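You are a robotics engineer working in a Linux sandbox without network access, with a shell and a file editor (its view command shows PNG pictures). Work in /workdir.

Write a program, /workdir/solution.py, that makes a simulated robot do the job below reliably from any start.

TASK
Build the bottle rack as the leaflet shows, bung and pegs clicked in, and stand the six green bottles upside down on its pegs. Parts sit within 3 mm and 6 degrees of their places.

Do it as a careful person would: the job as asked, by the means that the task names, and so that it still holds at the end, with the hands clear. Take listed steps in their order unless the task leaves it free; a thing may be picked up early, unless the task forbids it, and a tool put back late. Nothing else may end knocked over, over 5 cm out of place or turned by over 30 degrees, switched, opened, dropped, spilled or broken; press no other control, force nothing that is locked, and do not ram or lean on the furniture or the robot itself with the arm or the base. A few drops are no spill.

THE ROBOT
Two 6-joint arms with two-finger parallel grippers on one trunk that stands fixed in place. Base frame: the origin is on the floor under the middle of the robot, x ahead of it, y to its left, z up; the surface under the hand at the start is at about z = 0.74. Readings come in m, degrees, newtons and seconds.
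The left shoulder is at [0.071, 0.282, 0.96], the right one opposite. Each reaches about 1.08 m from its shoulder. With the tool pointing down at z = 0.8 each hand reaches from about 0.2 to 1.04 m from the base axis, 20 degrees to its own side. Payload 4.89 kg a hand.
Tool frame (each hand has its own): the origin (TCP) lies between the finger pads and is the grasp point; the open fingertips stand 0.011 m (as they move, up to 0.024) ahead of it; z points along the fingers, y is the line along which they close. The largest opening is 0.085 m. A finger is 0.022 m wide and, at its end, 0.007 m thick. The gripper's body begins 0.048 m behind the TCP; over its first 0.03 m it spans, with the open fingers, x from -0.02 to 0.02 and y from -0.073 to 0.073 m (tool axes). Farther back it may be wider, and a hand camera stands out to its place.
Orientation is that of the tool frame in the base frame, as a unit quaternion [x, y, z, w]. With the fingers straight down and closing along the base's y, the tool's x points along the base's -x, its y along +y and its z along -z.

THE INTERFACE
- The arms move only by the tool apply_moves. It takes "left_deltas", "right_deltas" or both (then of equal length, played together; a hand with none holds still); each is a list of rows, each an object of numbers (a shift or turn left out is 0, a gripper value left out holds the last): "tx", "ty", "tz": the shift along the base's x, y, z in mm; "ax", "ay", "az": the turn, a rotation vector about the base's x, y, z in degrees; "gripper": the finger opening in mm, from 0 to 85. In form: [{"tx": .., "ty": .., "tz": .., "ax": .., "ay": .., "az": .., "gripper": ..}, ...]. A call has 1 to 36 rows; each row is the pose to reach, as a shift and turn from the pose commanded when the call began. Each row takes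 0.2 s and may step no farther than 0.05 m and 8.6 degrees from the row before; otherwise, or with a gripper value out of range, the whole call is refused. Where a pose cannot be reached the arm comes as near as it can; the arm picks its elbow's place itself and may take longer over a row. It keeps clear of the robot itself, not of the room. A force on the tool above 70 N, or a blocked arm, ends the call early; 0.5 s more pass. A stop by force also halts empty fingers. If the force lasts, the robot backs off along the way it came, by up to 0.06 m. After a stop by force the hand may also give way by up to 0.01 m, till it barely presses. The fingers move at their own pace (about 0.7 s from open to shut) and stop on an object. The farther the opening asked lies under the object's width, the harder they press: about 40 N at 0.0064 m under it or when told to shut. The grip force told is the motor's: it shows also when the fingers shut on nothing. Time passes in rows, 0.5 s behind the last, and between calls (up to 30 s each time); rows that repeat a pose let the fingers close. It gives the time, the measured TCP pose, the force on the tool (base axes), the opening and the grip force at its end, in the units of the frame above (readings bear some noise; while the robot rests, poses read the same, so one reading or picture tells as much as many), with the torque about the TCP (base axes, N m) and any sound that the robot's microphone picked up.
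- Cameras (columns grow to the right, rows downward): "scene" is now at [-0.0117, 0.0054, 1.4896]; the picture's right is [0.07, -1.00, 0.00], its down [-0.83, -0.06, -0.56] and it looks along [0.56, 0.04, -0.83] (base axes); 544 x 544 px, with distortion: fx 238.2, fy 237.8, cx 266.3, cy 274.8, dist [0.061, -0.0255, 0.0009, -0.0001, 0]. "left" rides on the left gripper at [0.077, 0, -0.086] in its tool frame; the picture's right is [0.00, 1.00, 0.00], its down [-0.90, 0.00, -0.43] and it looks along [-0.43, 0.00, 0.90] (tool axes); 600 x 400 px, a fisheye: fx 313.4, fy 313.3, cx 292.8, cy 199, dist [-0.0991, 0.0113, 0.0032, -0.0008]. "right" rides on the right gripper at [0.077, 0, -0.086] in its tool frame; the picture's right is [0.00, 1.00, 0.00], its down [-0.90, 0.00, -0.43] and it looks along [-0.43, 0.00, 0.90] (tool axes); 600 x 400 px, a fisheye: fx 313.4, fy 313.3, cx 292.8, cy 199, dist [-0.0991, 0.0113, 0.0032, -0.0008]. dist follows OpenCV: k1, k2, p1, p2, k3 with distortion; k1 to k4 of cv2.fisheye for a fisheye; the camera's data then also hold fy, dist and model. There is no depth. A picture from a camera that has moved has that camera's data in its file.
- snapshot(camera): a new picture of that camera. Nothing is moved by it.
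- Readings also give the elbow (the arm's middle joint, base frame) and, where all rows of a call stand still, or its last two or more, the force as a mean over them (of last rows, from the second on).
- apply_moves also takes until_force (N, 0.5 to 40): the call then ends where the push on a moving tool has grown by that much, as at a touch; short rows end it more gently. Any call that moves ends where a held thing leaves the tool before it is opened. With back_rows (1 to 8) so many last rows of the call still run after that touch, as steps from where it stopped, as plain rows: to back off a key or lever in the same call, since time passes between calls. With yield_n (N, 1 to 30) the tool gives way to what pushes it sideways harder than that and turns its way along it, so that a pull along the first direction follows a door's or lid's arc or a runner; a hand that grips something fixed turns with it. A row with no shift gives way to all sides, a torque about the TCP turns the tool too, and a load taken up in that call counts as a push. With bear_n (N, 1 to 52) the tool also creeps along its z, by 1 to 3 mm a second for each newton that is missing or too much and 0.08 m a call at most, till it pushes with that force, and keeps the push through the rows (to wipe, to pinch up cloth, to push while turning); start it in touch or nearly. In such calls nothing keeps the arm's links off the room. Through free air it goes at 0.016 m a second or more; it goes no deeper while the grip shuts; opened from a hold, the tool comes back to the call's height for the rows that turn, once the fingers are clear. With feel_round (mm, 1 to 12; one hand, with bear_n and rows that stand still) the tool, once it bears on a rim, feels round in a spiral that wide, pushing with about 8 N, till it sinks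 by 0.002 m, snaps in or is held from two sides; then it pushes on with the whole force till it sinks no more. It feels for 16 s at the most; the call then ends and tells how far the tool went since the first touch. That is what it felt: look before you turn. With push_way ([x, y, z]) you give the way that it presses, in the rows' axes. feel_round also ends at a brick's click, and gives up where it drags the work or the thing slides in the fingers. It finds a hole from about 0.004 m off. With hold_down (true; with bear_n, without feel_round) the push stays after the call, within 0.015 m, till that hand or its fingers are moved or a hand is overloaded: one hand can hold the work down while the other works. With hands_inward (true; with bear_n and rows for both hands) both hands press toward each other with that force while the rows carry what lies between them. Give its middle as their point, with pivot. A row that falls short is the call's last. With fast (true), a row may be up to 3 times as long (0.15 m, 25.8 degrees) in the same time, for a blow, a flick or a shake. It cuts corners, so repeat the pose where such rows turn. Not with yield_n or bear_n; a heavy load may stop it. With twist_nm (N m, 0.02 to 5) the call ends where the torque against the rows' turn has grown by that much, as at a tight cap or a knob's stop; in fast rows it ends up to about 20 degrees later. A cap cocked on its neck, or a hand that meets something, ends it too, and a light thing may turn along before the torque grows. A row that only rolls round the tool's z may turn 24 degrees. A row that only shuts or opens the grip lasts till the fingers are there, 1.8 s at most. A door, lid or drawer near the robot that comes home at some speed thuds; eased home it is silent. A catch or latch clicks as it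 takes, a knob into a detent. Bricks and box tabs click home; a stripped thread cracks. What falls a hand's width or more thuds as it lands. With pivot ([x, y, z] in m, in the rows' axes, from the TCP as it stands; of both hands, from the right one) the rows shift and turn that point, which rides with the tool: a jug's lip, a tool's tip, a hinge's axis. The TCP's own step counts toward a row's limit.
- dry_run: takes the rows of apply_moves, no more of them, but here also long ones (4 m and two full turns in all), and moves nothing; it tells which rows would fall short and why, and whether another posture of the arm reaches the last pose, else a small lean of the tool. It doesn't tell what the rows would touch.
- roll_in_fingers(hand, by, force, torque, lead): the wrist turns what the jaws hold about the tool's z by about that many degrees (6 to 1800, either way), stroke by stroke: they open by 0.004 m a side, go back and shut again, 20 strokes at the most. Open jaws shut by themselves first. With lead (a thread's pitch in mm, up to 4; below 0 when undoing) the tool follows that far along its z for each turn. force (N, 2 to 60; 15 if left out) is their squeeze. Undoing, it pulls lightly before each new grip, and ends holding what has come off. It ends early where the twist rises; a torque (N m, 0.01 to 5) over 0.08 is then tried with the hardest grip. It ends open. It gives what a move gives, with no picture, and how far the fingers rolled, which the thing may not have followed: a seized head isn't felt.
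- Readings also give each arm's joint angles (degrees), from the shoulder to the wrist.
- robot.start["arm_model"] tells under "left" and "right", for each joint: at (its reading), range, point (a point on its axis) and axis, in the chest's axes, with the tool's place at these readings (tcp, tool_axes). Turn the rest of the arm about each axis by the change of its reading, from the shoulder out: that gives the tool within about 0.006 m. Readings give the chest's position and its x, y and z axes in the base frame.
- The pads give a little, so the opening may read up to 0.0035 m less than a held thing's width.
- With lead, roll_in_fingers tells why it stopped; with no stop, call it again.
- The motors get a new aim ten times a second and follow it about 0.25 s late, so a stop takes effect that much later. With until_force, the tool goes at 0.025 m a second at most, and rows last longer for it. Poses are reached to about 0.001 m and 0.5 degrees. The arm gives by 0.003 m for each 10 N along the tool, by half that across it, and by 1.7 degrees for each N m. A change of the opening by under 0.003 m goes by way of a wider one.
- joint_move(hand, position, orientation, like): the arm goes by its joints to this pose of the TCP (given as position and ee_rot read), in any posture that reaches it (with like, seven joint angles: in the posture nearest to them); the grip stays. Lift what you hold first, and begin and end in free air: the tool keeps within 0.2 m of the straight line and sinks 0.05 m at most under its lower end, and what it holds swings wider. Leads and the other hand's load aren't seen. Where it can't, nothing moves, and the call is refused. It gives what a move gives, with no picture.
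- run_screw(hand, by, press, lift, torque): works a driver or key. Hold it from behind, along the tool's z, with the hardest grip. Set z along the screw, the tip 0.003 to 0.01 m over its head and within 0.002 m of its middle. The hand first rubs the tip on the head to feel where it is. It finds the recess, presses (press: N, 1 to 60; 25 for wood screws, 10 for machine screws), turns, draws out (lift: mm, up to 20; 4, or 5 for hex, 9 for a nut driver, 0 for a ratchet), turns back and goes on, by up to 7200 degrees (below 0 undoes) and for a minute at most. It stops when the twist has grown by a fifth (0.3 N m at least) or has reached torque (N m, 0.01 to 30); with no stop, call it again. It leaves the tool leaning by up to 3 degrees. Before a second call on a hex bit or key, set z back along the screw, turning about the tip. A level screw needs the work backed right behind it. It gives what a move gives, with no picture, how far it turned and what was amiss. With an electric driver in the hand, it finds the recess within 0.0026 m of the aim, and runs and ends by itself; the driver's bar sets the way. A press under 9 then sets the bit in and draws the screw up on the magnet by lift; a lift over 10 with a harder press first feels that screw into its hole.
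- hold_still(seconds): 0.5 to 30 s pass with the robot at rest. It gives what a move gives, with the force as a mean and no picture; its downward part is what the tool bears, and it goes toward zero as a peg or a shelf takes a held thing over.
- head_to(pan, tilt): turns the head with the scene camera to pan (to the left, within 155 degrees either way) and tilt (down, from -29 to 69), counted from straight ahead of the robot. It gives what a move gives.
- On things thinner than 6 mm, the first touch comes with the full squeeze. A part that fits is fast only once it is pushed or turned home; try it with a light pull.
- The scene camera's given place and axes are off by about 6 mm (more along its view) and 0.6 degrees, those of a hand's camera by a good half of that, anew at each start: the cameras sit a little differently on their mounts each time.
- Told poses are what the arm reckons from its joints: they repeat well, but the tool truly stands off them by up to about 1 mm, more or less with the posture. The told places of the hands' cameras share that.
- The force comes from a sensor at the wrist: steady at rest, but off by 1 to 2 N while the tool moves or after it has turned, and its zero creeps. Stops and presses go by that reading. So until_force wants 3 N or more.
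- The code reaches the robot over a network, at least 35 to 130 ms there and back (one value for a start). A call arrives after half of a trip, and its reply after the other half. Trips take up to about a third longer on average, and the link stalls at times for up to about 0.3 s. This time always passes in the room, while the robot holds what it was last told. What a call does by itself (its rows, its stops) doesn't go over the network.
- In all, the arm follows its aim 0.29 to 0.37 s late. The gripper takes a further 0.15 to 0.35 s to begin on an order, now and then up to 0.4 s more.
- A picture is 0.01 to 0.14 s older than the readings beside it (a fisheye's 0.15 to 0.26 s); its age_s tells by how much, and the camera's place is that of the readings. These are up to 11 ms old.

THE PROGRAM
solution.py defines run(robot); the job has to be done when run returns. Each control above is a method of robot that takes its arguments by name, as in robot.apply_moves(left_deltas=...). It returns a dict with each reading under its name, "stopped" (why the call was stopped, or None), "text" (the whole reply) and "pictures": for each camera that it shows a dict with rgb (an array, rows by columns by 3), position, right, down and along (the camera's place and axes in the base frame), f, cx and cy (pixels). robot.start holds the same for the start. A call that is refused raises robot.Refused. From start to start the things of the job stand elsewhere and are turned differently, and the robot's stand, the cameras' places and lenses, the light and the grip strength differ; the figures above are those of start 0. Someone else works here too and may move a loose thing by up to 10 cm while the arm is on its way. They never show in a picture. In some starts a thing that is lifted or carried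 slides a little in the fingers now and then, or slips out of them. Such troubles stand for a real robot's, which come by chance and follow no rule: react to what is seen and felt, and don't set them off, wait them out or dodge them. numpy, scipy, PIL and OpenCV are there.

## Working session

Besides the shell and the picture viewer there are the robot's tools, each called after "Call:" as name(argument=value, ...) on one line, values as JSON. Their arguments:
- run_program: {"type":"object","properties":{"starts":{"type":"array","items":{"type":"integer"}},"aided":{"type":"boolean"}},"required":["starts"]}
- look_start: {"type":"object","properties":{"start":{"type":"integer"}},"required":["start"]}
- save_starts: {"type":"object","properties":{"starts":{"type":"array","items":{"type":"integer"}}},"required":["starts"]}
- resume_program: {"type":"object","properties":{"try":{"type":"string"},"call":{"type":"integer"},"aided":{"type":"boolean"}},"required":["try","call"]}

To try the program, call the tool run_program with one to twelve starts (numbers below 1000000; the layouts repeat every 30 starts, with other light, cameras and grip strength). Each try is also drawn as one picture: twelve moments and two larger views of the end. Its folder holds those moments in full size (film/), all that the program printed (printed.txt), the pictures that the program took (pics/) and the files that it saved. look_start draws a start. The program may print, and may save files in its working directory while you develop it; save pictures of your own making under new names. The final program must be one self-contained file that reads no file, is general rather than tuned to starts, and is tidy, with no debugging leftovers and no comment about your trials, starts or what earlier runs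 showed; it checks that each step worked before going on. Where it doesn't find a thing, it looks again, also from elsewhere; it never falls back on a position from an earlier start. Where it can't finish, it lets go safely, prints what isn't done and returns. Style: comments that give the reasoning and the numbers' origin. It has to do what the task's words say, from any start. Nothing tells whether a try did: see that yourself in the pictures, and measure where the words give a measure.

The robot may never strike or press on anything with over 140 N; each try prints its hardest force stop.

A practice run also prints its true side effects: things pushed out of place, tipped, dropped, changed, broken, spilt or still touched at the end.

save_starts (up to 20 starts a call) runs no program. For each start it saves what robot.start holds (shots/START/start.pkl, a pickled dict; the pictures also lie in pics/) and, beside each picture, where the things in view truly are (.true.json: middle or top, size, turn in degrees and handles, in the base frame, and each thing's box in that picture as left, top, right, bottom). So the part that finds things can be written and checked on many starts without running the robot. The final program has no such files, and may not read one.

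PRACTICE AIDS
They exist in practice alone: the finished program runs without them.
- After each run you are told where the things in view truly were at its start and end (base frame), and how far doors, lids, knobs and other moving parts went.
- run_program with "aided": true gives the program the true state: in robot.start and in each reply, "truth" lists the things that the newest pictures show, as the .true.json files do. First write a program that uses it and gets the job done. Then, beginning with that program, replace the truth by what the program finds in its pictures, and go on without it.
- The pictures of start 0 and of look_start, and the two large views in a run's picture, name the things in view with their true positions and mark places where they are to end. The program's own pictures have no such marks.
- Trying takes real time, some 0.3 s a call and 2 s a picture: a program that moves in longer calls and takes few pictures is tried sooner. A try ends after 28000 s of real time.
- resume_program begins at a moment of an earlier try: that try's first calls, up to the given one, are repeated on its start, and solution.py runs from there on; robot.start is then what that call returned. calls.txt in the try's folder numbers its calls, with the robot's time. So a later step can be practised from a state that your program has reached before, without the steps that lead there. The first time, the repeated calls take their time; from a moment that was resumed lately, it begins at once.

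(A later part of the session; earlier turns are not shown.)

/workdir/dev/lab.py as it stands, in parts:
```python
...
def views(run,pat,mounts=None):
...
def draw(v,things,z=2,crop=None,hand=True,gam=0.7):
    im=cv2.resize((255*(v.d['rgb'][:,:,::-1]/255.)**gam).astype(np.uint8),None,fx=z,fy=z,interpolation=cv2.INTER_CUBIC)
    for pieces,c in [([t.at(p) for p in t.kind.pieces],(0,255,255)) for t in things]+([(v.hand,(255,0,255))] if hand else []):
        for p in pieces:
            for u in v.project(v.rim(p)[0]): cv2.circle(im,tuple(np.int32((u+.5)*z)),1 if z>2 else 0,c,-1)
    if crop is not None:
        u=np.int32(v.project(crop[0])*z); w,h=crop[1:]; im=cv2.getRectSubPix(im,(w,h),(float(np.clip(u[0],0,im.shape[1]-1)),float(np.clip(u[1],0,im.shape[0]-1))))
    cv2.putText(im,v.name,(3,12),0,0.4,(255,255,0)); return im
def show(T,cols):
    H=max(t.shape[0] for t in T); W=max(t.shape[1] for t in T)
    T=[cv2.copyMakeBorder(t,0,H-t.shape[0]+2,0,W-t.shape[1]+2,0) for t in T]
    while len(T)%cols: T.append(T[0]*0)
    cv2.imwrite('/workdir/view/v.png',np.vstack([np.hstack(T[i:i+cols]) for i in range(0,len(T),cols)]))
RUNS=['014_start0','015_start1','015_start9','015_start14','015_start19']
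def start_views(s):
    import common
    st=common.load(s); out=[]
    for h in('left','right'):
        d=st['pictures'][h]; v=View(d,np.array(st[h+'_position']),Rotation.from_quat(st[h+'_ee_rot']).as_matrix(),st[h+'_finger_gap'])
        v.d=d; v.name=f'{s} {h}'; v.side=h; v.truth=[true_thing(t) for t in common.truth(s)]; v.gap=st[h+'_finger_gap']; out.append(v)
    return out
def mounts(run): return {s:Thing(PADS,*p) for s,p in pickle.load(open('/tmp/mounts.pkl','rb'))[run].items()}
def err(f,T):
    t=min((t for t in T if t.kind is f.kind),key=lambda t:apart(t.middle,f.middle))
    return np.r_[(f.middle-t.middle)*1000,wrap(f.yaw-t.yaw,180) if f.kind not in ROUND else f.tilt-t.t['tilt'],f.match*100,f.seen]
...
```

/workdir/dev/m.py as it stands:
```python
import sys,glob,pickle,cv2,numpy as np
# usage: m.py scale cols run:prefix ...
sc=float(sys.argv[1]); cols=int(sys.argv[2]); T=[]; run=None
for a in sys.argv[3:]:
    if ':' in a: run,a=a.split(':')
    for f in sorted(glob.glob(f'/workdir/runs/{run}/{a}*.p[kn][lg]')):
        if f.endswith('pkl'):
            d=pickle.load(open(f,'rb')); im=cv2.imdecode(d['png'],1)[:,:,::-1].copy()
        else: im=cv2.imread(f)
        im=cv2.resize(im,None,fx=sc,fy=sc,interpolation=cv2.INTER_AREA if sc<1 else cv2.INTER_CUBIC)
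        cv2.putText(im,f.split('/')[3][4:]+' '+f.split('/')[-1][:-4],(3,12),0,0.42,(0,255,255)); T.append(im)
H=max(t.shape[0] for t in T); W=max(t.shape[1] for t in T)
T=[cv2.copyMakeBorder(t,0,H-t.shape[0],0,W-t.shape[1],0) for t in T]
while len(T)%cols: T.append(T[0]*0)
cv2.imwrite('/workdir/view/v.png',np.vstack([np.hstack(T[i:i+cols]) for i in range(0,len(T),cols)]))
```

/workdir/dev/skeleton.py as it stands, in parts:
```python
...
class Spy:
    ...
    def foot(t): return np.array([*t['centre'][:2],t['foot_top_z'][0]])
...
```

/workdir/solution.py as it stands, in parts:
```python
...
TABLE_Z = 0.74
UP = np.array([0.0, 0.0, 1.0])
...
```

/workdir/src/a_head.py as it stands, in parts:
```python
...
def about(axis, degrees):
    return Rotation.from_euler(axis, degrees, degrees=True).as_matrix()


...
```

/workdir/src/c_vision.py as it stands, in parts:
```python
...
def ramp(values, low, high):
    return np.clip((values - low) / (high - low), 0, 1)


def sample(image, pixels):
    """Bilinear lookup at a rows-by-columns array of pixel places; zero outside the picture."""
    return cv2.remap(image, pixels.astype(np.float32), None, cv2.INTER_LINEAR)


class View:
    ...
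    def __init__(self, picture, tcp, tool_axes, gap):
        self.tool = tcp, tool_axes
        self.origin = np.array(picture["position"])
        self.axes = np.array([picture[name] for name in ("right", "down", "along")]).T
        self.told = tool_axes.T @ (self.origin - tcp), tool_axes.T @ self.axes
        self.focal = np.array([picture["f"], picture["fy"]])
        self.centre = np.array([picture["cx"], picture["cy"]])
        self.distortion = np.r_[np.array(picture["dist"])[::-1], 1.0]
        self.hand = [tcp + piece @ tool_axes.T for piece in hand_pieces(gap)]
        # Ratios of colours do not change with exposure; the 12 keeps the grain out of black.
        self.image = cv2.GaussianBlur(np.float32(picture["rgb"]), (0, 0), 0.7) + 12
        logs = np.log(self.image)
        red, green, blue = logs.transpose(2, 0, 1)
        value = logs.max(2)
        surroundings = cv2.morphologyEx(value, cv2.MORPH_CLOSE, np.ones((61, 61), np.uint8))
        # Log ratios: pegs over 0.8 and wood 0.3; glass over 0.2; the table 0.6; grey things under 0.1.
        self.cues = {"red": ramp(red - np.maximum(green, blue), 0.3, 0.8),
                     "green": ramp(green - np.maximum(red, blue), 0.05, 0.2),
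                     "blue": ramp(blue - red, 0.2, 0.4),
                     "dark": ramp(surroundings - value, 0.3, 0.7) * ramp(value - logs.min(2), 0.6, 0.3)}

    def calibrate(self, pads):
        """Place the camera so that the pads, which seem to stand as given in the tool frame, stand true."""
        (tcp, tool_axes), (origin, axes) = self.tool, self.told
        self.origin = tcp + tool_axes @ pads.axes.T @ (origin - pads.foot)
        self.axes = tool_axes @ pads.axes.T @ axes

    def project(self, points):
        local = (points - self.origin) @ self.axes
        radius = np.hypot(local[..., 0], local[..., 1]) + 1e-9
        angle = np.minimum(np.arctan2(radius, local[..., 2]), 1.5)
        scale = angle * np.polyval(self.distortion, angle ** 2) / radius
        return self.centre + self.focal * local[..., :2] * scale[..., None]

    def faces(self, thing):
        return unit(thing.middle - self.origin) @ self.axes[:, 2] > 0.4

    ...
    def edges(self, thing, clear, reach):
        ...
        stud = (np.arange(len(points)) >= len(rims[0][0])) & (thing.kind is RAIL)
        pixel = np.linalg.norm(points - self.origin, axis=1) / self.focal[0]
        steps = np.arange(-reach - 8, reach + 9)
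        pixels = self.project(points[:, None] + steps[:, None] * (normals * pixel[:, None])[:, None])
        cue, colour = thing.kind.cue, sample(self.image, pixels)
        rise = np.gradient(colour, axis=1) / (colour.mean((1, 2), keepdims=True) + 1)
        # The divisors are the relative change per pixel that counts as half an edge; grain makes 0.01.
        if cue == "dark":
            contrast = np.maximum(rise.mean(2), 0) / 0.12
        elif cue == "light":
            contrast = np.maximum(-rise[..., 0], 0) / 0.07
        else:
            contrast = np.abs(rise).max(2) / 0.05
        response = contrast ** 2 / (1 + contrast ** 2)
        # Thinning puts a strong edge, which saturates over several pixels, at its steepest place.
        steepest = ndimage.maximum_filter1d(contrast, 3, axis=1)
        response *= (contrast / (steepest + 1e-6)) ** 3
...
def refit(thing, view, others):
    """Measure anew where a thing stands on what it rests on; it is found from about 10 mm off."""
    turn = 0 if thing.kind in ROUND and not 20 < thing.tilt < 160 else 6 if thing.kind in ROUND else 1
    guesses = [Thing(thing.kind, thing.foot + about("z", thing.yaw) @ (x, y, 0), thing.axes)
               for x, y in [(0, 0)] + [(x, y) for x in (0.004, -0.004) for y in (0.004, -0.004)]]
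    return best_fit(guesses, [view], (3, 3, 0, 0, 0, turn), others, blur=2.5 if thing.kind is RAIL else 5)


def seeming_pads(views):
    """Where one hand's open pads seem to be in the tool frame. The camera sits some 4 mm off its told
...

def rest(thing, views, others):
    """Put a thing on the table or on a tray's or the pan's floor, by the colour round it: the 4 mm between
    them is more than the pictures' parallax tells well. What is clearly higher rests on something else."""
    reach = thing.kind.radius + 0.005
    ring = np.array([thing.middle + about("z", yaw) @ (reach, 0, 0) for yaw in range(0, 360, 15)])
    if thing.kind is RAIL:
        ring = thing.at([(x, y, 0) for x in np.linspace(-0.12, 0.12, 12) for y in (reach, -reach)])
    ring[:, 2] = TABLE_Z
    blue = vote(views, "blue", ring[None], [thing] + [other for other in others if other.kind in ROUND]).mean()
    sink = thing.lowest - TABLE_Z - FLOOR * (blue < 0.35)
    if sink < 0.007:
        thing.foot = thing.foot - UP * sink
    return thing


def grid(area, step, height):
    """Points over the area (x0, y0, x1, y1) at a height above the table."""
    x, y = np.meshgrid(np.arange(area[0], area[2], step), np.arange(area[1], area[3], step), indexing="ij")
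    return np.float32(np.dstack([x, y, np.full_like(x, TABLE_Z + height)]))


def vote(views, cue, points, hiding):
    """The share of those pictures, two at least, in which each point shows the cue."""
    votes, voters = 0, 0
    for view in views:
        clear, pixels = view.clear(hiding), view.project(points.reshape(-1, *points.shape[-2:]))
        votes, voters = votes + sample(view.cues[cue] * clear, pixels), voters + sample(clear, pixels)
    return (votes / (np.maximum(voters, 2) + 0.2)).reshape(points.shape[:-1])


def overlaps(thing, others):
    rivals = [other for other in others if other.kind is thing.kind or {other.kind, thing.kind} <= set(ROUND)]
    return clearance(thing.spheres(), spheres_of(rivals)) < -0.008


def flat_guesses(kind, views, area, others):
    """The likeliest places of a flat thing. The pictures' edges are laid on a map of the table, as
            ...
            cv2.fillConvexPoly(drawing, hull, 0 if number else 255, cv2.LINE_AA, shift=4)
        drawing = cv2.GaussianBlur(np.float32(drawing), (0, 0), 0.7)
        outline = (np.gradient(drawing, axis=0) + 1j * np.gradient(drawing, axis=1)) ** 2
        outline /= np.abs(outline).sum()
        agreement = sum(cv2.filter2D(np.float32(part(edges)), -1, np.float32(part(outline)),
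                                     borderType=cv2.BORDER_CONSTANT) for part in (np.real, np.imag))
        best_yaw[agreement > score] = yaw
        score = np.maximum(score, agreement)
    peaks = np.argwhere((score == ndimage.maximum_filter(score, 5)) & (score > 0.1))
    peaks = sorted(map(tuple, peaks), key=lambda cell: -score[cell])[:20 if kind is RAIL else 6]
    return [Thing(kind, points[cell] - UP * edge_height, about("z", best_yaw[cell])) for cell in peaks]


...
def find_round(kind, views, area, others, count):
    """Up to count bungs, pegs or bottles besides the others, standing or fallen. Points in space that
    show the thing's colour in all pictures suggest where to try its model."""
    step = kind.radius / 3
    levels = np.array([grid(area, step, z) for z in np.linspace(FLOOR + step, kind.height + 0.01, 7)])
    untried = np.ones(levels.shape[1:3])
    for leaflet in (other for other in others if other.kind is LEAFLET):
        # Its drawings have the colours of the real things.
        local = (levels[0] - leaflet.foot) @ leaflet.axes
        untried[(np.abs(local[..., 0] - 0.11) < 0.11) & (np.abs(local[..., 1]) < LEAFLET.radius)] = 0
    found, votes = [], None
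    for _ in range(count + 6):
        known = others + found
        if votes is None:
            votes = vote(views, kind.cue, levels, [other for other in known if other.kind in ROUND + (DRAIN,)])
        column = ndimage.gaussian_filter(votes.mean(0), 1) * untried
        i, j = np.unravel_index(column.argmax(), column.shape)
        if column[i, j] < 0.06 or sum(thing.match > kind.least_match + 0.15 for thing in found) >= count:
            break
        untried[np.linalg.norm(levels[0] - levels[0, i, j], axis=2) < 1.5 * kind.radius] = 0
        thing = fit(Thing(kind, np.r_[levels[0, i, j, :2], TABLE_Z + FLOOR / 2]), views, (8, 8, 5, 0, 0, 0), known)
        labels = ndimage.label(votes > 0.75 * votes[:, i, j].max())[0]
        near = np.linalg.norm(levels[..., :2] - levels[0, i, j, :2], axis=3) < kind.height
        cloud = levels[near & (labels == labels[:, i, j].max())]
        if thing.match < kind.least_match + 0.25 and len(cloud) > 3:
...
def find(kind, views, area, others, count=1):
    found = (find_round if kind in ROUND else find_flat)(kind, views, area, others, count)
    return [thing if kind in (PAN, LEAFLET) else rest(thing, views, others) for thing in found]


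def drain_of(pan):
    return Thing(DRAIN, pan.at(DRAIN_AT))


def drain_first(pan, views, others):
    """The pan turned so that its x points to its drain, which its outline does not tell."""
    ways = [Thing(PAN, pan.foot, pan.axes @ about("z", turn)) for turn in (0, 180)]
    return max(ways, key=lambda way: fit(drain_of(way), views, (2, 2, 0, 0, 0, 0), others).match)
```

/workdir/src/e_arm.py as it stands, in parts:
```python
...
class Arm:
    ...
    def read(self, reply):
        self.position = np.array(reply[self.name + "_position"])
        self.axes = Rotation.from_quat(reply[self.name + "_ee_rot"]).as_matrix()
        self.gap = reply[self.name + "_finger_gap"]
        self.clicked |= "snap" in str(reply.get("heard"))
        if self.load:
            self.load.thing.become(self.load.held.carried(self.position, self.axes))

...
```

View /workdir/view/v.png

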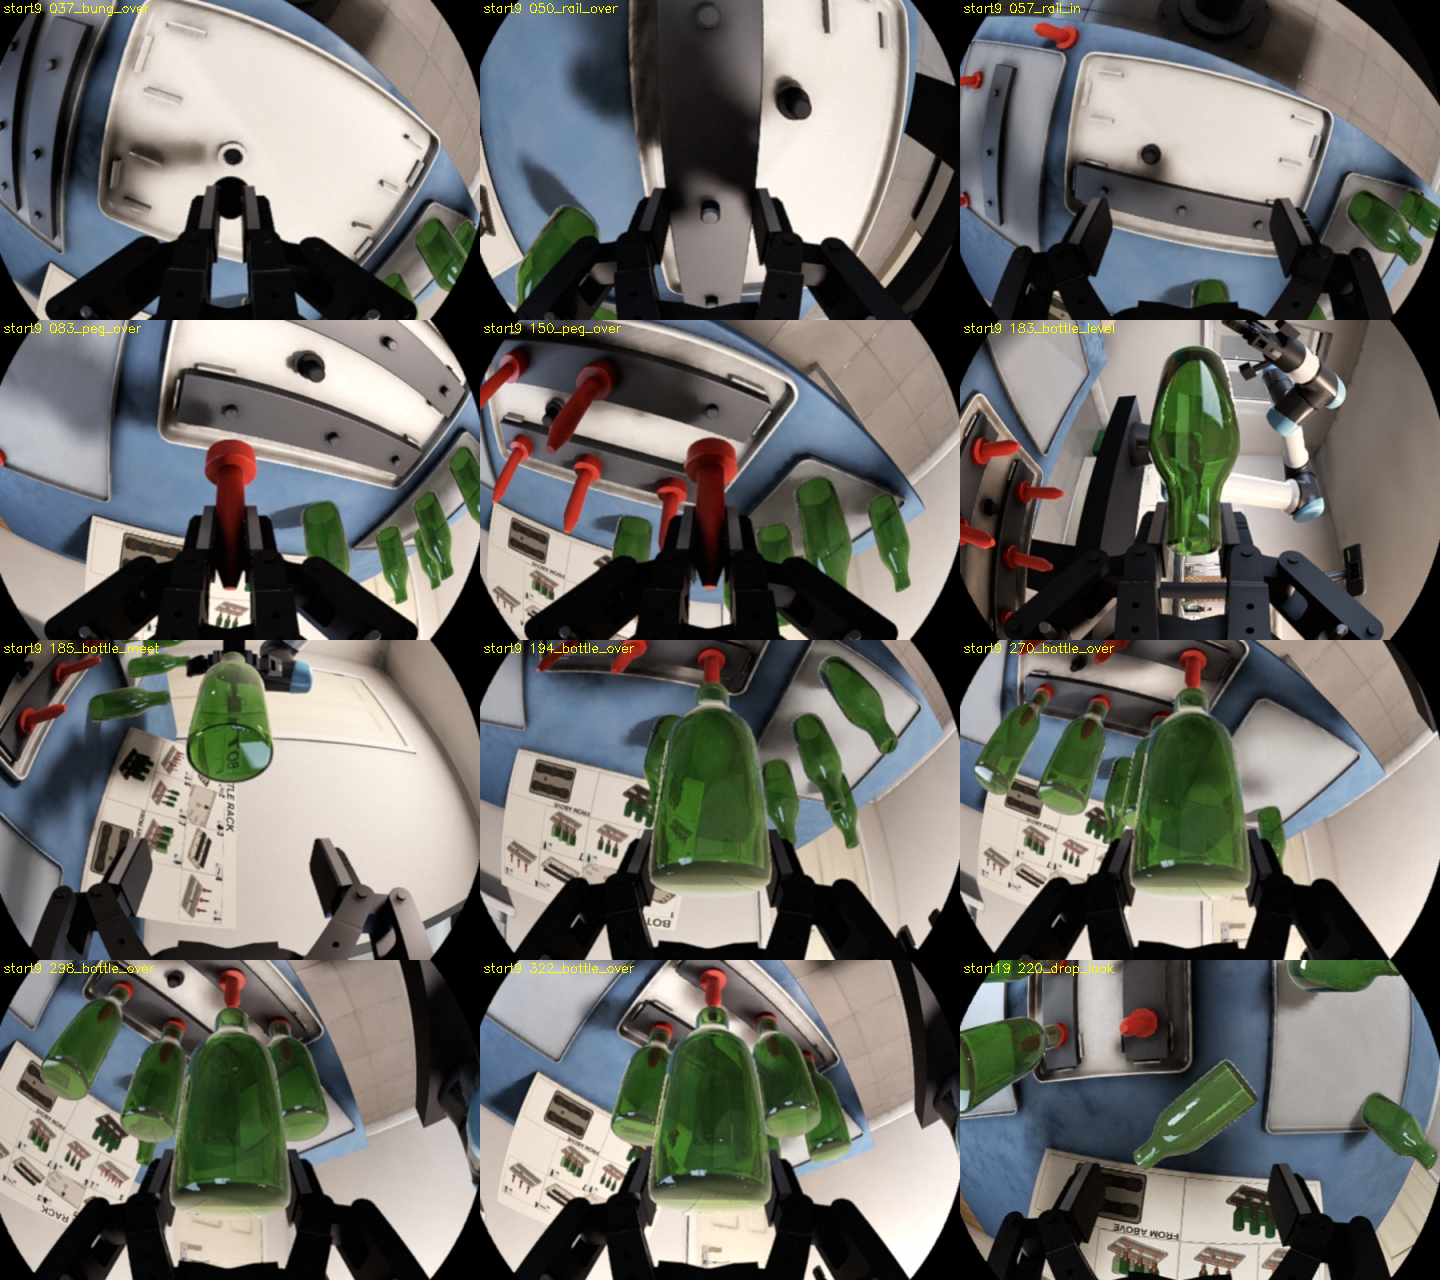

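```bash
cd /workdir && cat > dev/t_survey.py <<'EOF'
exec(open('/workdir/dev/lab.py').read())
M={}
for run in RUNS:
    V=views(run,'*survey'); t0=time.time()
    M[run]={}
    for s in('left','right'):
        p=seeming_pads([v for v in V if v.side==s]); M[run][s]=(p.foot,p.axes); print(run,s,p.foot*1000,round(p.match,2))
        for v in V:
            if v.side==s: v.calibrate(p)
    T=V[-1].truth; found=[]
    for kind,n in((BOTTLE,6),(PEG,6),(PAN,1),(LEAFLET,1),(RAIL,2),(BUNG,1)):
        f=find(kind,V,REACH,found,n)
        if kind is PAN: f=[drain_first(f[0],V,found)]; found.append(drain_of(f[0])); print('   pan yaw',f[0].yaw,[t.yaw for t in T if t.kind is PAN])
        found+=f
        if kind is LEAFLET: print('   leaflet',[(t.foot,round(t.match,2)) for t in f]); continue
        E=np.array([err(t,T) for t in f]); print('  ',kind.name,len(f),'maxerr',np.abs(E[:,:4]).max(0),'match',E[:,4].round())
    print('   cpu',time.time()-t0)
pickle.dump(M,open('/tmp/mounts.pkl','wb'))
EOF
python dev/t_survey.py
```

```text
014_start0 left [-2.77 -1.11 -2.61] 1.0
014_start0 right [-1.27 -1.69  1.07] 0.99
   bottle 6 maxerr [0.95 1.   0.   0.  ] match [87. 86. 84. 83. 78. 75.]
   peg 6 maxerr [0.62 0.72 4.   0.  ] match [78. 75. 75. 74. 72. 72.]
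   pan yaw -87.28874586113419 [-87.0]
   pan 1 maxerr [0.97 0.29 0.   0.29] match [0.]
   leaflet []
   rail 2 maxerr [1.48 0.63 0.   0.07] match [73. 67.]
   bung 1 maxerr [331.84 345.09  11.83  98.36] match [74.]
   cpu 24.791617155075073
015_start1 left [-2.14 -0.31  8.64] 0.9
015_start1 right [-0.38 -4.27 -0.11] 0.97
   bottle 6 maxerr [2.98 0.93 4.   0.  ] match [78. 77. 75. 72. 69. 68.]
   peg 6 maxerr [3.46 1.85 4.   0.  ] match [84. 83. 77. 76. 75. 70.]
   pan yaw -169.9989170658907 [-170.0]
   pan 1 maxerr [1.68 1.58 0.   0.  ] match [0.]
   leaflet [(array([ 0.85, -0.07,  0.74]), 0.87)]
   rail 2 maxerr [2.26 1.71 0.   0.15] match [71. 69.]
   bung 1 maxerr [1.99 1.06 0.   0.  ] match [89.]
   cpu 33.6732223033905
015_start9 left [-0.93 -0.07  4.37] 0.97
015_start9 right [-1.35 -1.12  1.55] 0.99
   bottle 6 maxerr [0.2  1.63 4.   0.  ] match [76. 73. 68. 67. 64. 62.]
   peg 6 maxerr [1.46 0.77 4.   0.  ] match [83. 79. 78. 76. 75. 69.]
   pan yaw -82.80931434296272 [-83.0]
   pan 1 maxerr [0.3  1.3  0.   0.19] match [0.]
   leaflet [(array([0.77, 0.06, 0.74]), 0.85)]
   rail 2 maxerr [0.56 0.69 0.   0.16] match [75. 69.]Traceback (most recent call last):
  File "/workdir/dev/t_survey.py", line 16, in <module>
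    E=np.array([err(t,T) for t in f]); print('  ',kind.name,len(f),'maxerr',np.abs(E[:,:4]).max(0),'match',E[:,4].round())
                                                                                   ~^^^^^^
IndexError: too many indices for array: array is 1-dimensional, but 2 were indexed
```

```bash
cd /workdir && python dev/m.py 0.6 4 014_start0:*survey 015_start9:*survey
```

```text
(no output)
```

View /workdir/view/v.png

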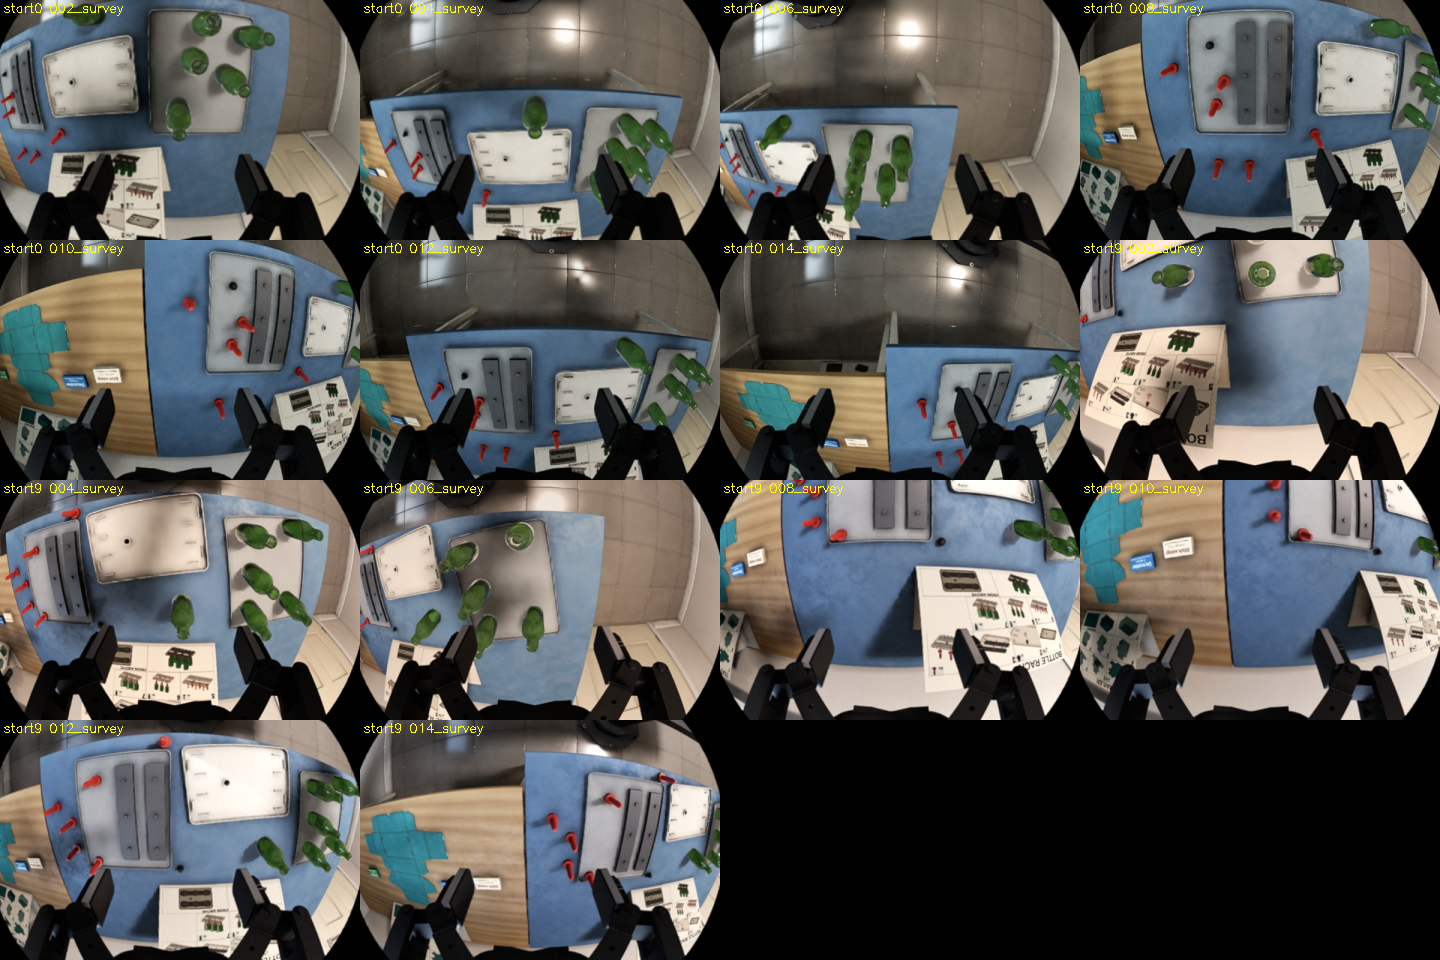

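```bash
cd /workdir && cat > /tmp/t1.py <<'EOF'
exec(open('/workdir/dev/lab.py').read())
for run in RUNS:
    V=views(run,'*survey',mounts(run)); T=V[-1].truth
    out=[]
    for t in T:
        if t.kind is PAN: continue
        reach=t.kind.radius+0.005
        ring=np.array([t.middle+about("z",yaw)@(reach,0,0) for yaw in range(0,360,15)])
        if t.kind is RAIL: ring=t.at([(x,y,0) for x in np.linspace(-0.12,0.12,12) for y in (reach,-reach)])
        ring[:,2]=TABLE_Z
        b=vote(V,"blue",ring[None],[o for o in T if o.kind in ROUND]+[t]).mean()
        out.append('%s %.3f %.2f'%(t.kind.name,t.foot[2],b))
    print(run,out)
run='014_start0'; V=views(run,'*survey',mounts(run)); T=V[-1].truth
for g in flat_guesses(LEAFLET,V,REACH,T):
    f=fit(g,V,(10,20,0,0,1,3),T); print(g.foot,g.yaw,'->',f.foot,f.yaw,f.match,f.seen)
run='015_start9'; V=views(run,'*survey',mounts(run)); T=V[-1].truth
b=[t for t in T if t.kind is BUNG][0]; O=[t for t in T if t is not b]
print(b.foot); f=fit(b,V,(8,8,5,0,0,0),O); print(f.foot,f.match,f.seen)
print([(t.foot,t.match) for t in find(BUNG,V,REACH,O,3)])
EOF
python /tmp/t1.py
```

```text
014_start0 ['rail 0.744 0.00', 'rail 0.744 0.00', 'bottle 0.744 0.00', 'bottle 0.744 0.00', 'bottle 0.744 0.00', 'bottle 0.740 0.67', 'bottle 0.744 0.00', 'bottle 0.744 0.00', 'bung 0.744 0.00', 'peg 0.740 0.08', 'peg 0.740 0.49', 'peg 0.744 0.00', 'peg 0.744 0.00', 'peg 0.740 0.26', 'peg 0.740 0.15']
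015_start1 ['rail 0.744 0.00', 'rail 0.744 0.00', 'bottle 0.740 0.31', 'bottle 0.744 0.00', 'bottle 0.744 0.00', 'bottle 0.744 0.00', 'bottle 0.744 0.02', 'bottle 0.744 0.00', 'bung 0.744 0.00', 'peg 0.740 0.42', 'peg 0.740 0.36', 'peg 0.744 0.00', 'peg 0.740 0.38', 'peg 0.740 0.19', 'peg 0.740 0.25']
015_start9 ['rail 0.744 0.00', 'rail 0.744 0.00', 'bottle 0.744 0.00', 'bottle 0.744 0.00', 'bottle 0.744 0.00', 'bottle 0.744 0.00', 'bottle 0.744 0.00', 'bottle 0.740 0.20', 'bung 0.740 0.43', 'peg 0.740 0.30', 'peg 0.740 0.55', 'peg 0.744 0.00', 'peg 0.740 0.19', 'peg 0.740 0.58', 'peg 0.744 0.00']
015_start14 ['rail 0.744 0.11', 'rail 0.744 0.00', 'bottle 0.740 0.51', 'bottle 0.744 0.00', 'bottle 0.744 0.00', 'bottle 0.744 0.00', 'bottle 0.744 0.01', 'bottle 0.744 0.00', 'bung 0.740 0.86', 'peg 0.740 0.62', 'peg 0.740 0.20', 'peg 0.740 0.34', 'peg 0.744 0.00', 'peg 0.740 0.22', 'peg 0.744 0.00']
015_start19 ['rail 0.744 0.00', 'rail 0.740 0.86', 'bottle 0.744 0.00', 'bottle 0.744 0.00', 'bottle 0.740 0.24', 'bottle 0.744 0.00', 'bottle 0.744 0.00', 'bottle 0.740 0.43', 'bung 0.744 0.00', 'peg 0.744 0.00', 'peg 0.744 0.00', 'peg 0.744 0.00', 'peg 0.744 0.00', 'peg 0.740 0.33', 'peg 0.740 0.13']
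[0.52 0.11 0.74] 1.0 -> [0.52 0.1  0.74] 0.15256742764899583 0.43921878869988534 3.5217382777387654
[0.52 0.09 0.74] 1.0 -> [0.52 0.1  0.74] 0.14403624837830498 0.43888905558034486 3.5280275859148658
[0.52 0.15 0.74] 1.0 -> [0.52 0.15 0.74] 0.15884516449105113 0.4123518583048456 3.619019064498885
[0.86 0.09 0.74] 7.0 -> [0.84 0.07 0.74] 3.0753689343809283 0.19217527178428956 3.1655148041263095
[0.52 0.04 0.74] 1.0 -> [0.52 0.04 0.74] 0.04781886411893402 0.40465907231513987 3.624468845684518
[0.86 0.07 0.74] 7.0 -> [0.84 0.07 0.74] 3.1989542012983367 0.19236067634906326 3.1518459088278874
[ 0.7  -0.09  0.74]
[ 0.7  -0.09  0.74] 0.8814274889401864 6.142857142857142
[(array([ 0.77, -0.08,  0.77]), 0.5801927889266112), (array([0.78, 0.01, 0.77]), 0.5452557212082842)]
```

```bash
cd /workdir && cat > /tmp/t1.py <<'EOF'
exec(open('/workdir/dev/lab.py').read())
ims=[]
for run in RUNS:
    V=views(run,'*survey',mounts(run)); T=V[-1].truth
    b=[t for t in T if t.kind is BUNG][0]; O=[t for t in T if t is not b and t.kind in ROUND]
    kind=BUNG; step=kind.radius/3
    levels=np.array([grid(REACH,step,z) for z in np.linspace(FLOOR+step,kind.height+0.01,7)])
    votes=vote(V,'dark',levels,O); col=ndimage.gaussian_filter(votes.mean(0),1)
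    blue=vote(V,'blue',levels[0],O)
    im=np.uint8(np.clip(np.dstack([blue*120+col*400,col*400,col*400]),0,255))
    cv2.circle(im,(int((b.foot[1]-REACH[1])/step),int((b.foot[0]-REACH[0])/step)),9,(0,0,255))
    ims.append(cv2.resize(im[::-1,::-1],None,fx=1.3,fy=1.3))
show(ims,3)
EOF
python /tmp/t1.py
```

```text
(no output)
```

View /workdir/view/v.png

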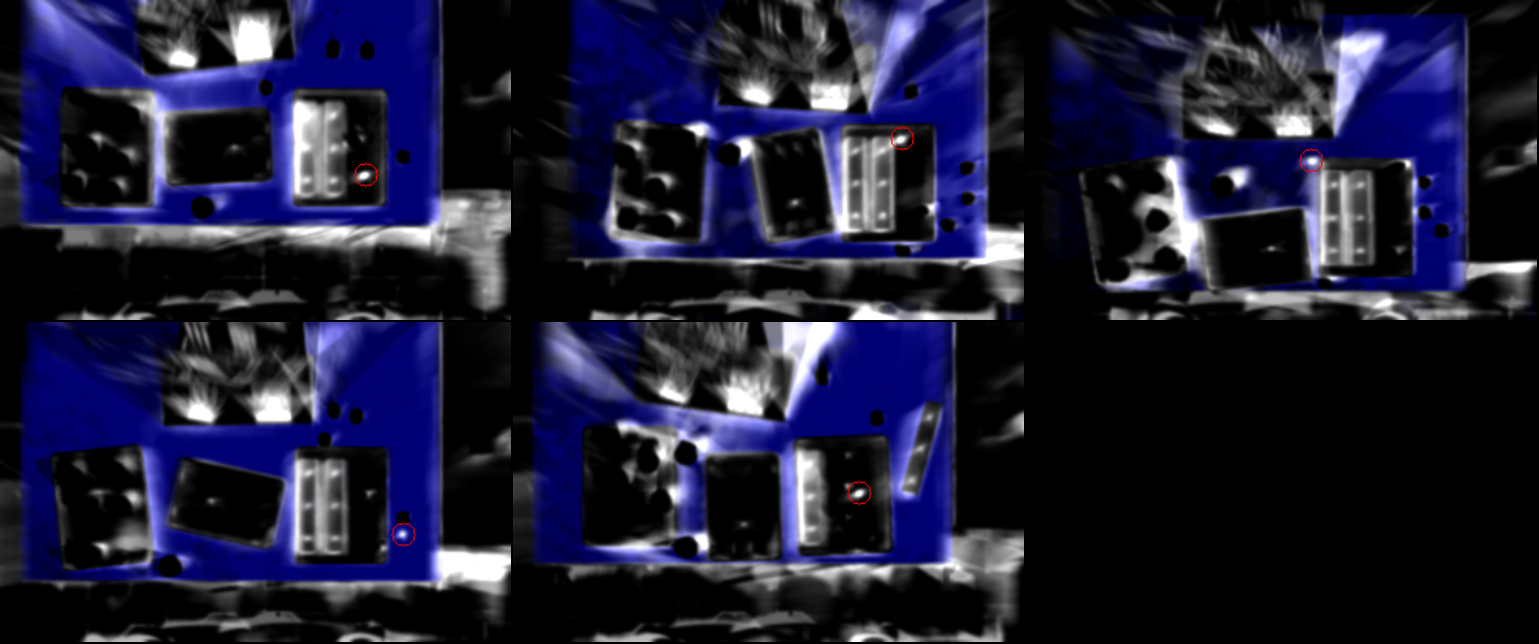

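```bash
cd /workdir && python - <<'EOF'
import re
p='src/c_vision.py'; s=open(p).read()
old=s[s.index('def rest('):s.index('def grid(')]
new='''def rest(thing, views, others):
    """Put a thing on the table or on a tray's or the pan's floor, by the colour round it: the 4 mm between
    them is less than the pictures' parallax tells well. What is clearly higher rests on something else."""
    reach = thing.kind.radius + 0.007
    ring = np.array([thing.middle + about("z", yaw) @ (reach, 0, 0) for yaw in range(0, 360, 15)])
    if thing.kind is RAIL:
        ring = thing.at([(x, y, 0) for x in np.linspace(-0.12, 0.12, 12) for y in (reach, -reach)])
    ring[:, 2] = TABLE_Z
    votes, voters = poll(views, "blue", ring[None], [thing] + [other for other in others if other.kind in ROUND])
    sink = thing.lowest - TABLE_Z - FLOOR * (votes.sum() < 0.3 * voters.sum())
    if sink < 0.007:
        thing.foot = thing.foot - UP * sink
    return thing


'''
s=s.replace(old,new)
old=s[s.index('def vote('):s.index('def overlaps(')]
new='''def poll(views, cue, points, hiding):
    """In how many pictures each point shows the cue, and in how many it is in sight."""
    votes, voters = 0, 0
    for view in views:
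        clear, pixels = view.clear(hiding), view.project(points.reshape(-1, *points.shape[-2:]))
        votes, voters = votes + sample(view.cues[cue] * clear, pixels), voters + sample(clear, pixels)
    return votes.reshape(points.shape[:-1]), voters.reshape(points.shape[:-1])


def vote(*question):
    """The share of the pictures, counted as two at least, in which each point shows the cue."""
    votes, voters = poll(*question)
    return votes / (np.maximum(voters, 2) + 0.2)


'''
s=s.replace(old,new)
s=s.replace('''    peaks = np.argwhere((score == ndimage.maximum_filter(score, 5)) & (score > 0.1))
    peaks = sorted(map(tuple, peaks), key=lambda cell: -score[cell])[:20 if kind is RAIL else 6]
''','''    peaks = np.argwhere((score == ndimage.maximum_filter(score, int(kind.radius / step / 2) + 1)) & (score > 0.1))
    peaks = sorted(map(tuple, peaks), key=lambda cell: -score[cell])[:6 if kind is PAN else 20]
''')
old=s[s.index('    for leaflet in (other'):s.index('    found, votes = [], None')]
s=s.replace(old,'')
s=s.replace('''            votes = vote(views, kind.cue, levels, [other for other in known if other.kind in ROUND + (DRAIN,)])
        column = ndimage.gaussian_filter(votes.mean(0), 1) * untried
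''','''            # The leaflet is left out with the known things, as its drawings have the real things' colours.
            votes = vote(views, kind.cue, levels, [other for other in known if other.kind not in (PAN, RAIL)])
        column = ndimage.gaussian_filter(votes.mean(0), 1)
        if kind is BUNG:
            # Shadows are dark too, but not so compact.
            column -= ndimage.gaussian_filter(column, 4)
        column *= untried
''')
s=s.replace("for _ in range(count + 6):","for _ in range(count + 10):")
open(p,'w').write(s)
EOF
sed -i "s/        E=np.array(\[err(t,T) for t in f\]);/        if not f: print('   NONE',kind.name); continue\n        E=np.array([err(t,T) for t in f]);/" dev/t_survey.py; python dev/t_survey.py
```

```text
014_start0 left [-2.77 -1.11 -2.61] 1.0
014_start0 right [-1.27 -1.69  1.07] 0.99
   bottle 6 maxerr [0.95 1.   0.   0.  ] match [87. 86. 84. 83. 78. 75.]
   peg 6 maxerr [0.62 0.72 0.   0.  ] match [78. 75. 75. 74. 72. 72.]
   pan yaw -87.2885247384918 [-87.0]
   pan 1 maxerr [0.97 0.29 0.   0.29] match [0.]
   leaflet [(array([0.97, 0.1 , 0.74]), 0.91)]
   rail 2 maxerr [1.48 0.63 0.   0.07] match [73. 67.]
   bung 1 maxerr [0.51 0.27 0.   0.  ] match [91.]
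   cpu 22.102129459381104
015_start1 left [-2.14 -0.31  8.64] 0.9
015_start1 right [-0.38 -4.27 -0.11] 0.97
   bottle 6 maxerr [2.98 0.93 0.   0.  ] match [78. 77. 75. 72. 69. 68.]
   peg 6 maxerr [3.46 1.85 0.   0.  ] match [84. 83. 77. 76. 75. 70.]
   pan yaw -170.0024709334618 [-170.0]
   pan 1 maxerr [1.69 1.57 0.   0.  ] match [0.]
   leaflet [(array([ 0.85, -0.07,  0.74]), 0.87)]
   rail 2 maxerr [2.26 1.71 0.   0.15] match [71. 69.]
   bung 1 maxerr [1.91 0.92 0.   0.  ] match [89.]
   cpu 22.586689233779907
015_start9 left [-0.93 -0.07  4.37] 0.97
015_start9 right [-1.35 -1.12  1.55] 0.99
   bottle 6 maxerr [0.2  1.63 0.   0.  ] match [76. 73. 68. 67. 64. 62.]
   peg 6 maxerr [1.46 0.77 0.   0.  ] match [83. 79. 78. 76. 75. 69.]
   pan yaw -82.81117302114232 [-83.0]
   pan 1 maxerr [0.3  1.29 0.   0.19] match [0.]
   leaflet [(array([0.77, 0.06, 0.74]), 0.85)]
   rail 2 maxerr [0.56 0.69 0.   0.16] match [75. 69.]
   bung 1 maxerr [1.04 0.02 0.   0.  ] match [86.]
   cpu 28.9611656665802
015_start14 left [-2.18  1.87  6.18] 0.9
015_start14 right [ 2.49  0.68 -4.99] 0.99
   bottle 6 maxerr [2.98 3.15 0.   0.  ] match [81. 81. 79. 77. 75. 74.]
   peg 6 maxerr [4.84 1.14 0.   0.  ] match [79. 72. 71. 70. 68. 68.]
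   pan yaw 77.31587607800273 [77.0]
   pan 1 maxerr [2.43 1.42 0.   0.32] match [0.]
   leaflet [(array([0.87, 0.05, 0.74]), 0.88)]
   rail 2 maxerr [3.69 1.29 0.   0.18] match [70. 65.]
   bung 1 maxerr [1.7  0.06 0.   0.  ] match [57.]
   cpu 53.590869188308716
015_start19 left [-0.37 -3.9  -3.16] 0.98
015_start19 right [ 3.57 -0.54 -3.65] 1.0
   bottle 6 maxerr [0.49 1.44 0.   0.  ] match [79. 77. 76. 74. 72. 71.]
   peg 6 maxerr [0.83 1.59 0.   0.  ] match [79. 76. 76. 73. 71. 68.]
   pan yaw -178.68610157106306 [-179.0]
   pan 1 maxerr [1.49 1.15 0.   0.31] match [0.]
   leaflet [(array([0.91, 0.16, 0.74]), 0.91)]
   rail 2 maxerr [1.27 1.58 0.   0.27] match [79. 71.]
   bung 1 maxerr [0.63 0.4  0.   0.  ] match [87.]
   cpu 22.844507455825806
```

```bash
cd /workdir && cat > /tmp/t1.py <<'EOF'
exec(open('/workdir/dev/lab.py').read())
ims=[]
for run in RUNS:
    V=views(run,'*survey',mounts(run)); T=V[-1].truth
    b=[t for t in T if t.kind is BUNG][0]; O=[t for t in T if t is not b]
    O+=find(LEAFLET,V,REACH,O)+[drain_of([t for t in T if t.kind is PAN][0])]
    BUNG.least_match=0.2
    F=find(BUNG,V,REACH,O,6); print(run,b.foot,[(t.foot,round(t.tilt),round(t.match,2)) for t in F])
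    for v in V: ims.append(draw(v,F[:1],4,(b.middle,160,160),hand=False))
show(ims,7)
EOF
python /tmp/t1.py
```

```text
014_start0 [ 0.66 -0.31  0.74] [(array([ 0.66, -0.31,  0.74]), 0, 0.91), (array([ 0.8 , -0.12,  0.75]), 83, 0.5), (array([ 0.74, -0.12,  0.75]), 78, 0.39), (array([ 0.67, -0.12,  0.75]), 78, 0.38), (array([ 0.86, -0.12,  0.75]), 65, 0.37), (array([ 0.82, -0.12,  0.75]), 0, 0.36)]
015_start1 [ 0.76 -0.38  0.74] [(array([ 0.76, -0.38,  0.74]), 0, 0.89), (array([ 0.57, -0.48,  0.75]), 67, 0.47), (array([0.8 , 0.21, 0.76]), 106, 0.39), (array([ 0.41, -0.6 ,  0.75]), 59, 0.28), (array([0.73, 0.06, 0.74]), 0, 0.28), (array([0.79, 0.19, 0.75]), 53, 0.26)]
015_start9 [ 0.7  -0.09  0.74] [(array([ 0.7 , -0.09,  0.74]), 0, 0.86), (array([ 0.69, -0.35,  0.74]), 0, 0.54), (array([ 0.36, -0.14,  0.75]), 63, 0.54), (array([0.44, 0.27, 0.76]), 105, 0.41), (array([0.68, 0.31, 0.74]), 18, 0.39), (array([ 0.41, -0.68,  0.76]), 111, 0.36)]
015_start14 [ 0.55 -0.42  0.74] [(array([ 0.55, -0.42,  0.74]), 0, 0.57), (array([ 0.53, -0.12,  0.75]), 0, 0.27), (array([ 0.56, -0.12,  0.75]), 0, 0.26), (array([ 0.59, -0.12,  0.75]), 0, 0.24), (array([ 0.51, -0.12,  0.75]), 0, 0.24)]
015_start19 [ 0.67 -0.26  0.74] [(array([ 0.67, -0.26,  0.74]), 0, 0.87), (array([0.91, 0.1 , 0.76]), 57, 0.57), (array([0.87, 0.4 , 0.75]), 105, 0.52), (array([0.52, 0.18, 0.74]), 0, 0.34), (array([0.54, 0.18, 0.74]), 0, 0.31), (array([0.68, 0.27, 0.74]), 0, 0.28)]
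```

View /workdir/view/v.png

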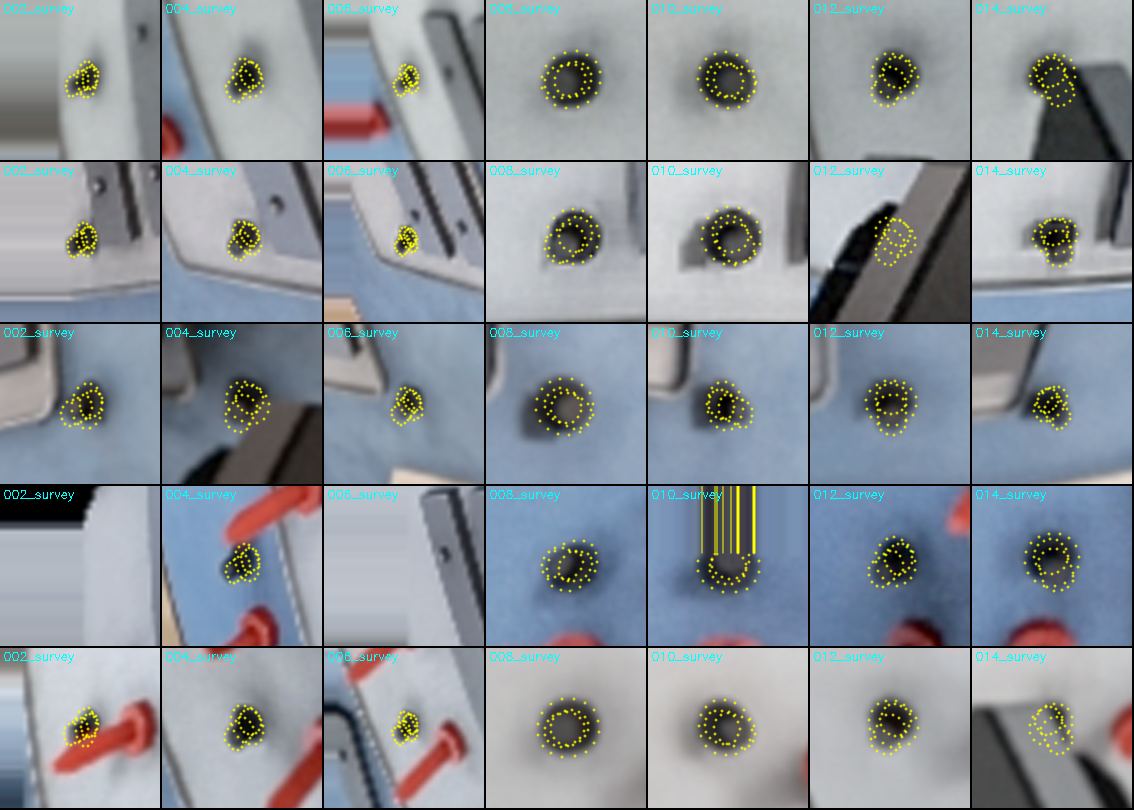

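```bash
cd /workdir && cat > /tmp/t2.py <<'EOF'
exec(open('/workdir/dev/lab.py').read())
out={k:[] for k in (BUNG,PEG,BOTTLE,RAIL,PAN)}
for s in range(30):
    for v in start_views(s):
        v.calibrate(seeming_pads([v]))
        for t in v.truth:
            if t.kind not in (BUNG,): continue
            if not v.faces(t) or np.linalg.norm(t.middle-v.origin)>0.55: continue
            f=refit(t,v,[o for o in v.truth if o is not t])
            if f.seen>0.7: out[t.kind].append((round(f.match,2),s,round(t.foot[2],3)))
for k,o in out.items(): print(k.name,sorted(o))
EOF
python /tmp/t2.py | head -1
python - <<'EOF'
p='/workdir/src/c_vision.py'; s=open(p).read()
old=s[s.index("        value = logs.max(2)"):s.index("    def calibrate")]
new='''        # Counting blueness as brightness sets the black bung off from the blue table as well as from a tray.
        bright = 2 * blue - red
        darkness = cv2.morphologyEx(bright, cv2.MORPH_BLACKHAT, np.ones((61, 61), np.uint8))
        # Log ratios: pegs over 0.8 and wood 0.3; glass over 0.2; the table 0.6; grey things under 0.1.
        self.cues = {"red": ramp(red - np.maximum(green, blue), 0.3, 0.8),
                     "green": ramp(green - np.maximum(red, blue), 0.05, 0.2),
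                     "blue": ramp(blue - red, 0.2, 0.4),
                     "dark": ramp(darkness, 0.4, 0.8) * ramp(np.ptp(logs, axis=2), 0.55, 0.3)}

'''
s=s.replace(old,new).replace("contrast = np.maximum(rise.mean(2), 0) / 0.12","contrast = np.maximum(rise[..., 2], 0) / 0.14")
open(p,'w').write(s)
EOF
python /tmp/t2.py | head -1; python /tmp/t1.py
```

```text
bung [(0.45, 13, np.float64(0.74)), (0.45, 25, np.float64(0.74)), (0.48, 17, np.float64(0.74)), (0.63, 21, np.float64(0.74)), (0.68, 14, np.float64(0.74)), (0.68, 15, np.float64(0.74)), (0.71, 11, np.float64(0.74)), (0.71, 28, np.float64(0.74)), (0.72, 6, np.float64(0.74)), (0.74, 29, np.float64(0.74)), (0.78, 15, np.float64(0.74)), (0.81, 5, np.float64(0.744)), (0.84, 12, np.float64(0.74)), (0.85, 16, np.float64(0.744)), (0.87, 24, np.float64(0.74)), (0.91, 3, np.float64(0.74)), (0.91, 20, np.float64(0.744)), (0.91, 23, np.float64(0.74)), (0.92, 2, np.float64(0.74)), (0.92, 8, np.float64(0.74)), (0.92, 9, np.float64(0.74)), (0.92, 22, np.float64(0.74)), (0.92, 27, np.float64(0.74)), (0.94, 19, np.float64(0.744)), (0.95, 4, np.float64(0.744)), (0.96, 1, np.float64(0.744)), (0.96, 7, np.float64(0.744)), (0.97, 0, np.float64(0.744))]
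bung [(0.42, 13, np.float64(0.74)), (0.44, 17, np.float64(0.74)), (0.44, 25, np.float64(0.74)), (0.59, 21, np.float64(0.74)), (0.64, 14, np.float64(0.74)), (0.65, 11, np.float64(0.74)), (0.66, 28, np.float64(0.74)), (0.67, 15, np.float64(0.74)), (0.67, 29, np.float64(0.74)), (0.74, 6, np.float64(0.74)), (0.76, 15, np.float64(0.74)), (0.77, 5, np.float64(0.744)), (0.79, 12, np.float64(0.74)), (0.83, 16, np.float64(0.744)), (0.85, 3, np.float64(0.74)), (0.86, 9, np.float64(0.74)), (0.87, 22, np.float64(0.74)), (0.87, 23, np.float64(0.74)), (0.87, 24, np.float64(0.74)), (0.88, 27, np.float64(0.74)), (0.89, 2, np.float64(0.74)), (0.9, 8, np.float64(0.74)), (0.9, 19, np.float64(0.744)), (0.9, 20, np.float64(0.744)), (0.92, 4, np.float64(0.744)), (0.93, 7, np.float64(0.744)), (0.94, 0, np.float64(0.744)), (0.94, 1, np.float64(0.744))]
014_start0 [ 0.66 -0.31  0.74] [(array([ 0.66, -0.31,  0.74]), 0, 0.88), (array([ 0.81, -0.12,  0.75]), 104, 0.43), (array([ 0.7 , -0.12,  0.75]), 84, 0.36), (array([ 0.73, -0.12,  0.75]), 94, 0.35), (array([ 0.77, -0.12,  0.75]), 102, 0.35), (array([ 0.83, -0.12,  0.75]), 56, 0.35)]
015_start1 [ 0.76 -0.38  0.74] [(array([ 0.76, -0.37,  0.74]), 0, 0.86), (array([ 0.41, -0.6 ,  0.75]), 56, 0.32), (array([0.77, 0.08, 0.75]), 102, 0.31), (array([ 0.57, -0.47,  0.74]), 0, 0.29), (array([0.73, 0.06, 0.74]), 0, 0.28), (array([0.79, 0.19, 0.75]), 67, 0.26)]
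015_start9 [ 0.7  -0.09  0.74] [(array([ 0.7 , -0.09,  0.74]), 0, 0.82), (array([ 0.69, -0.35,  0.74]), 0, 0.53), (array([0.68, 0.31, 0.76]), 103, 0.44), (array([ 0.36, -0.14,  0.75]), 62, 0.39), (array([0.69, 0.32, 0.77]), 105, 0.34), (array([0.67, 0.31, 0.74]), 0, 0.27)]
015_start14 [ 0.55 -0.42  0.74] [(array([ 0.55, -0.42,  0.74]), 0, 0.52), (array([0.49, 0.29, 0.74]), 0, 0.27)]
015_start19 [ 0.67 -0.26  0.74] [(array([ 0.67, -0.26,  0.74]), 0, 0.83), (array([0.52, 0.18, 0.74]), 0, 0.33), (array([0.86, 0.4 , 0.75]), 105, 0.32), (array([0.55, 0.18, 0.74]), 11, 0.26), (array([0.72, 0.39, 0.74]), 0, 0.25), (array([0.77, 0.3 , 0.74]), 0, 0.22)]
```

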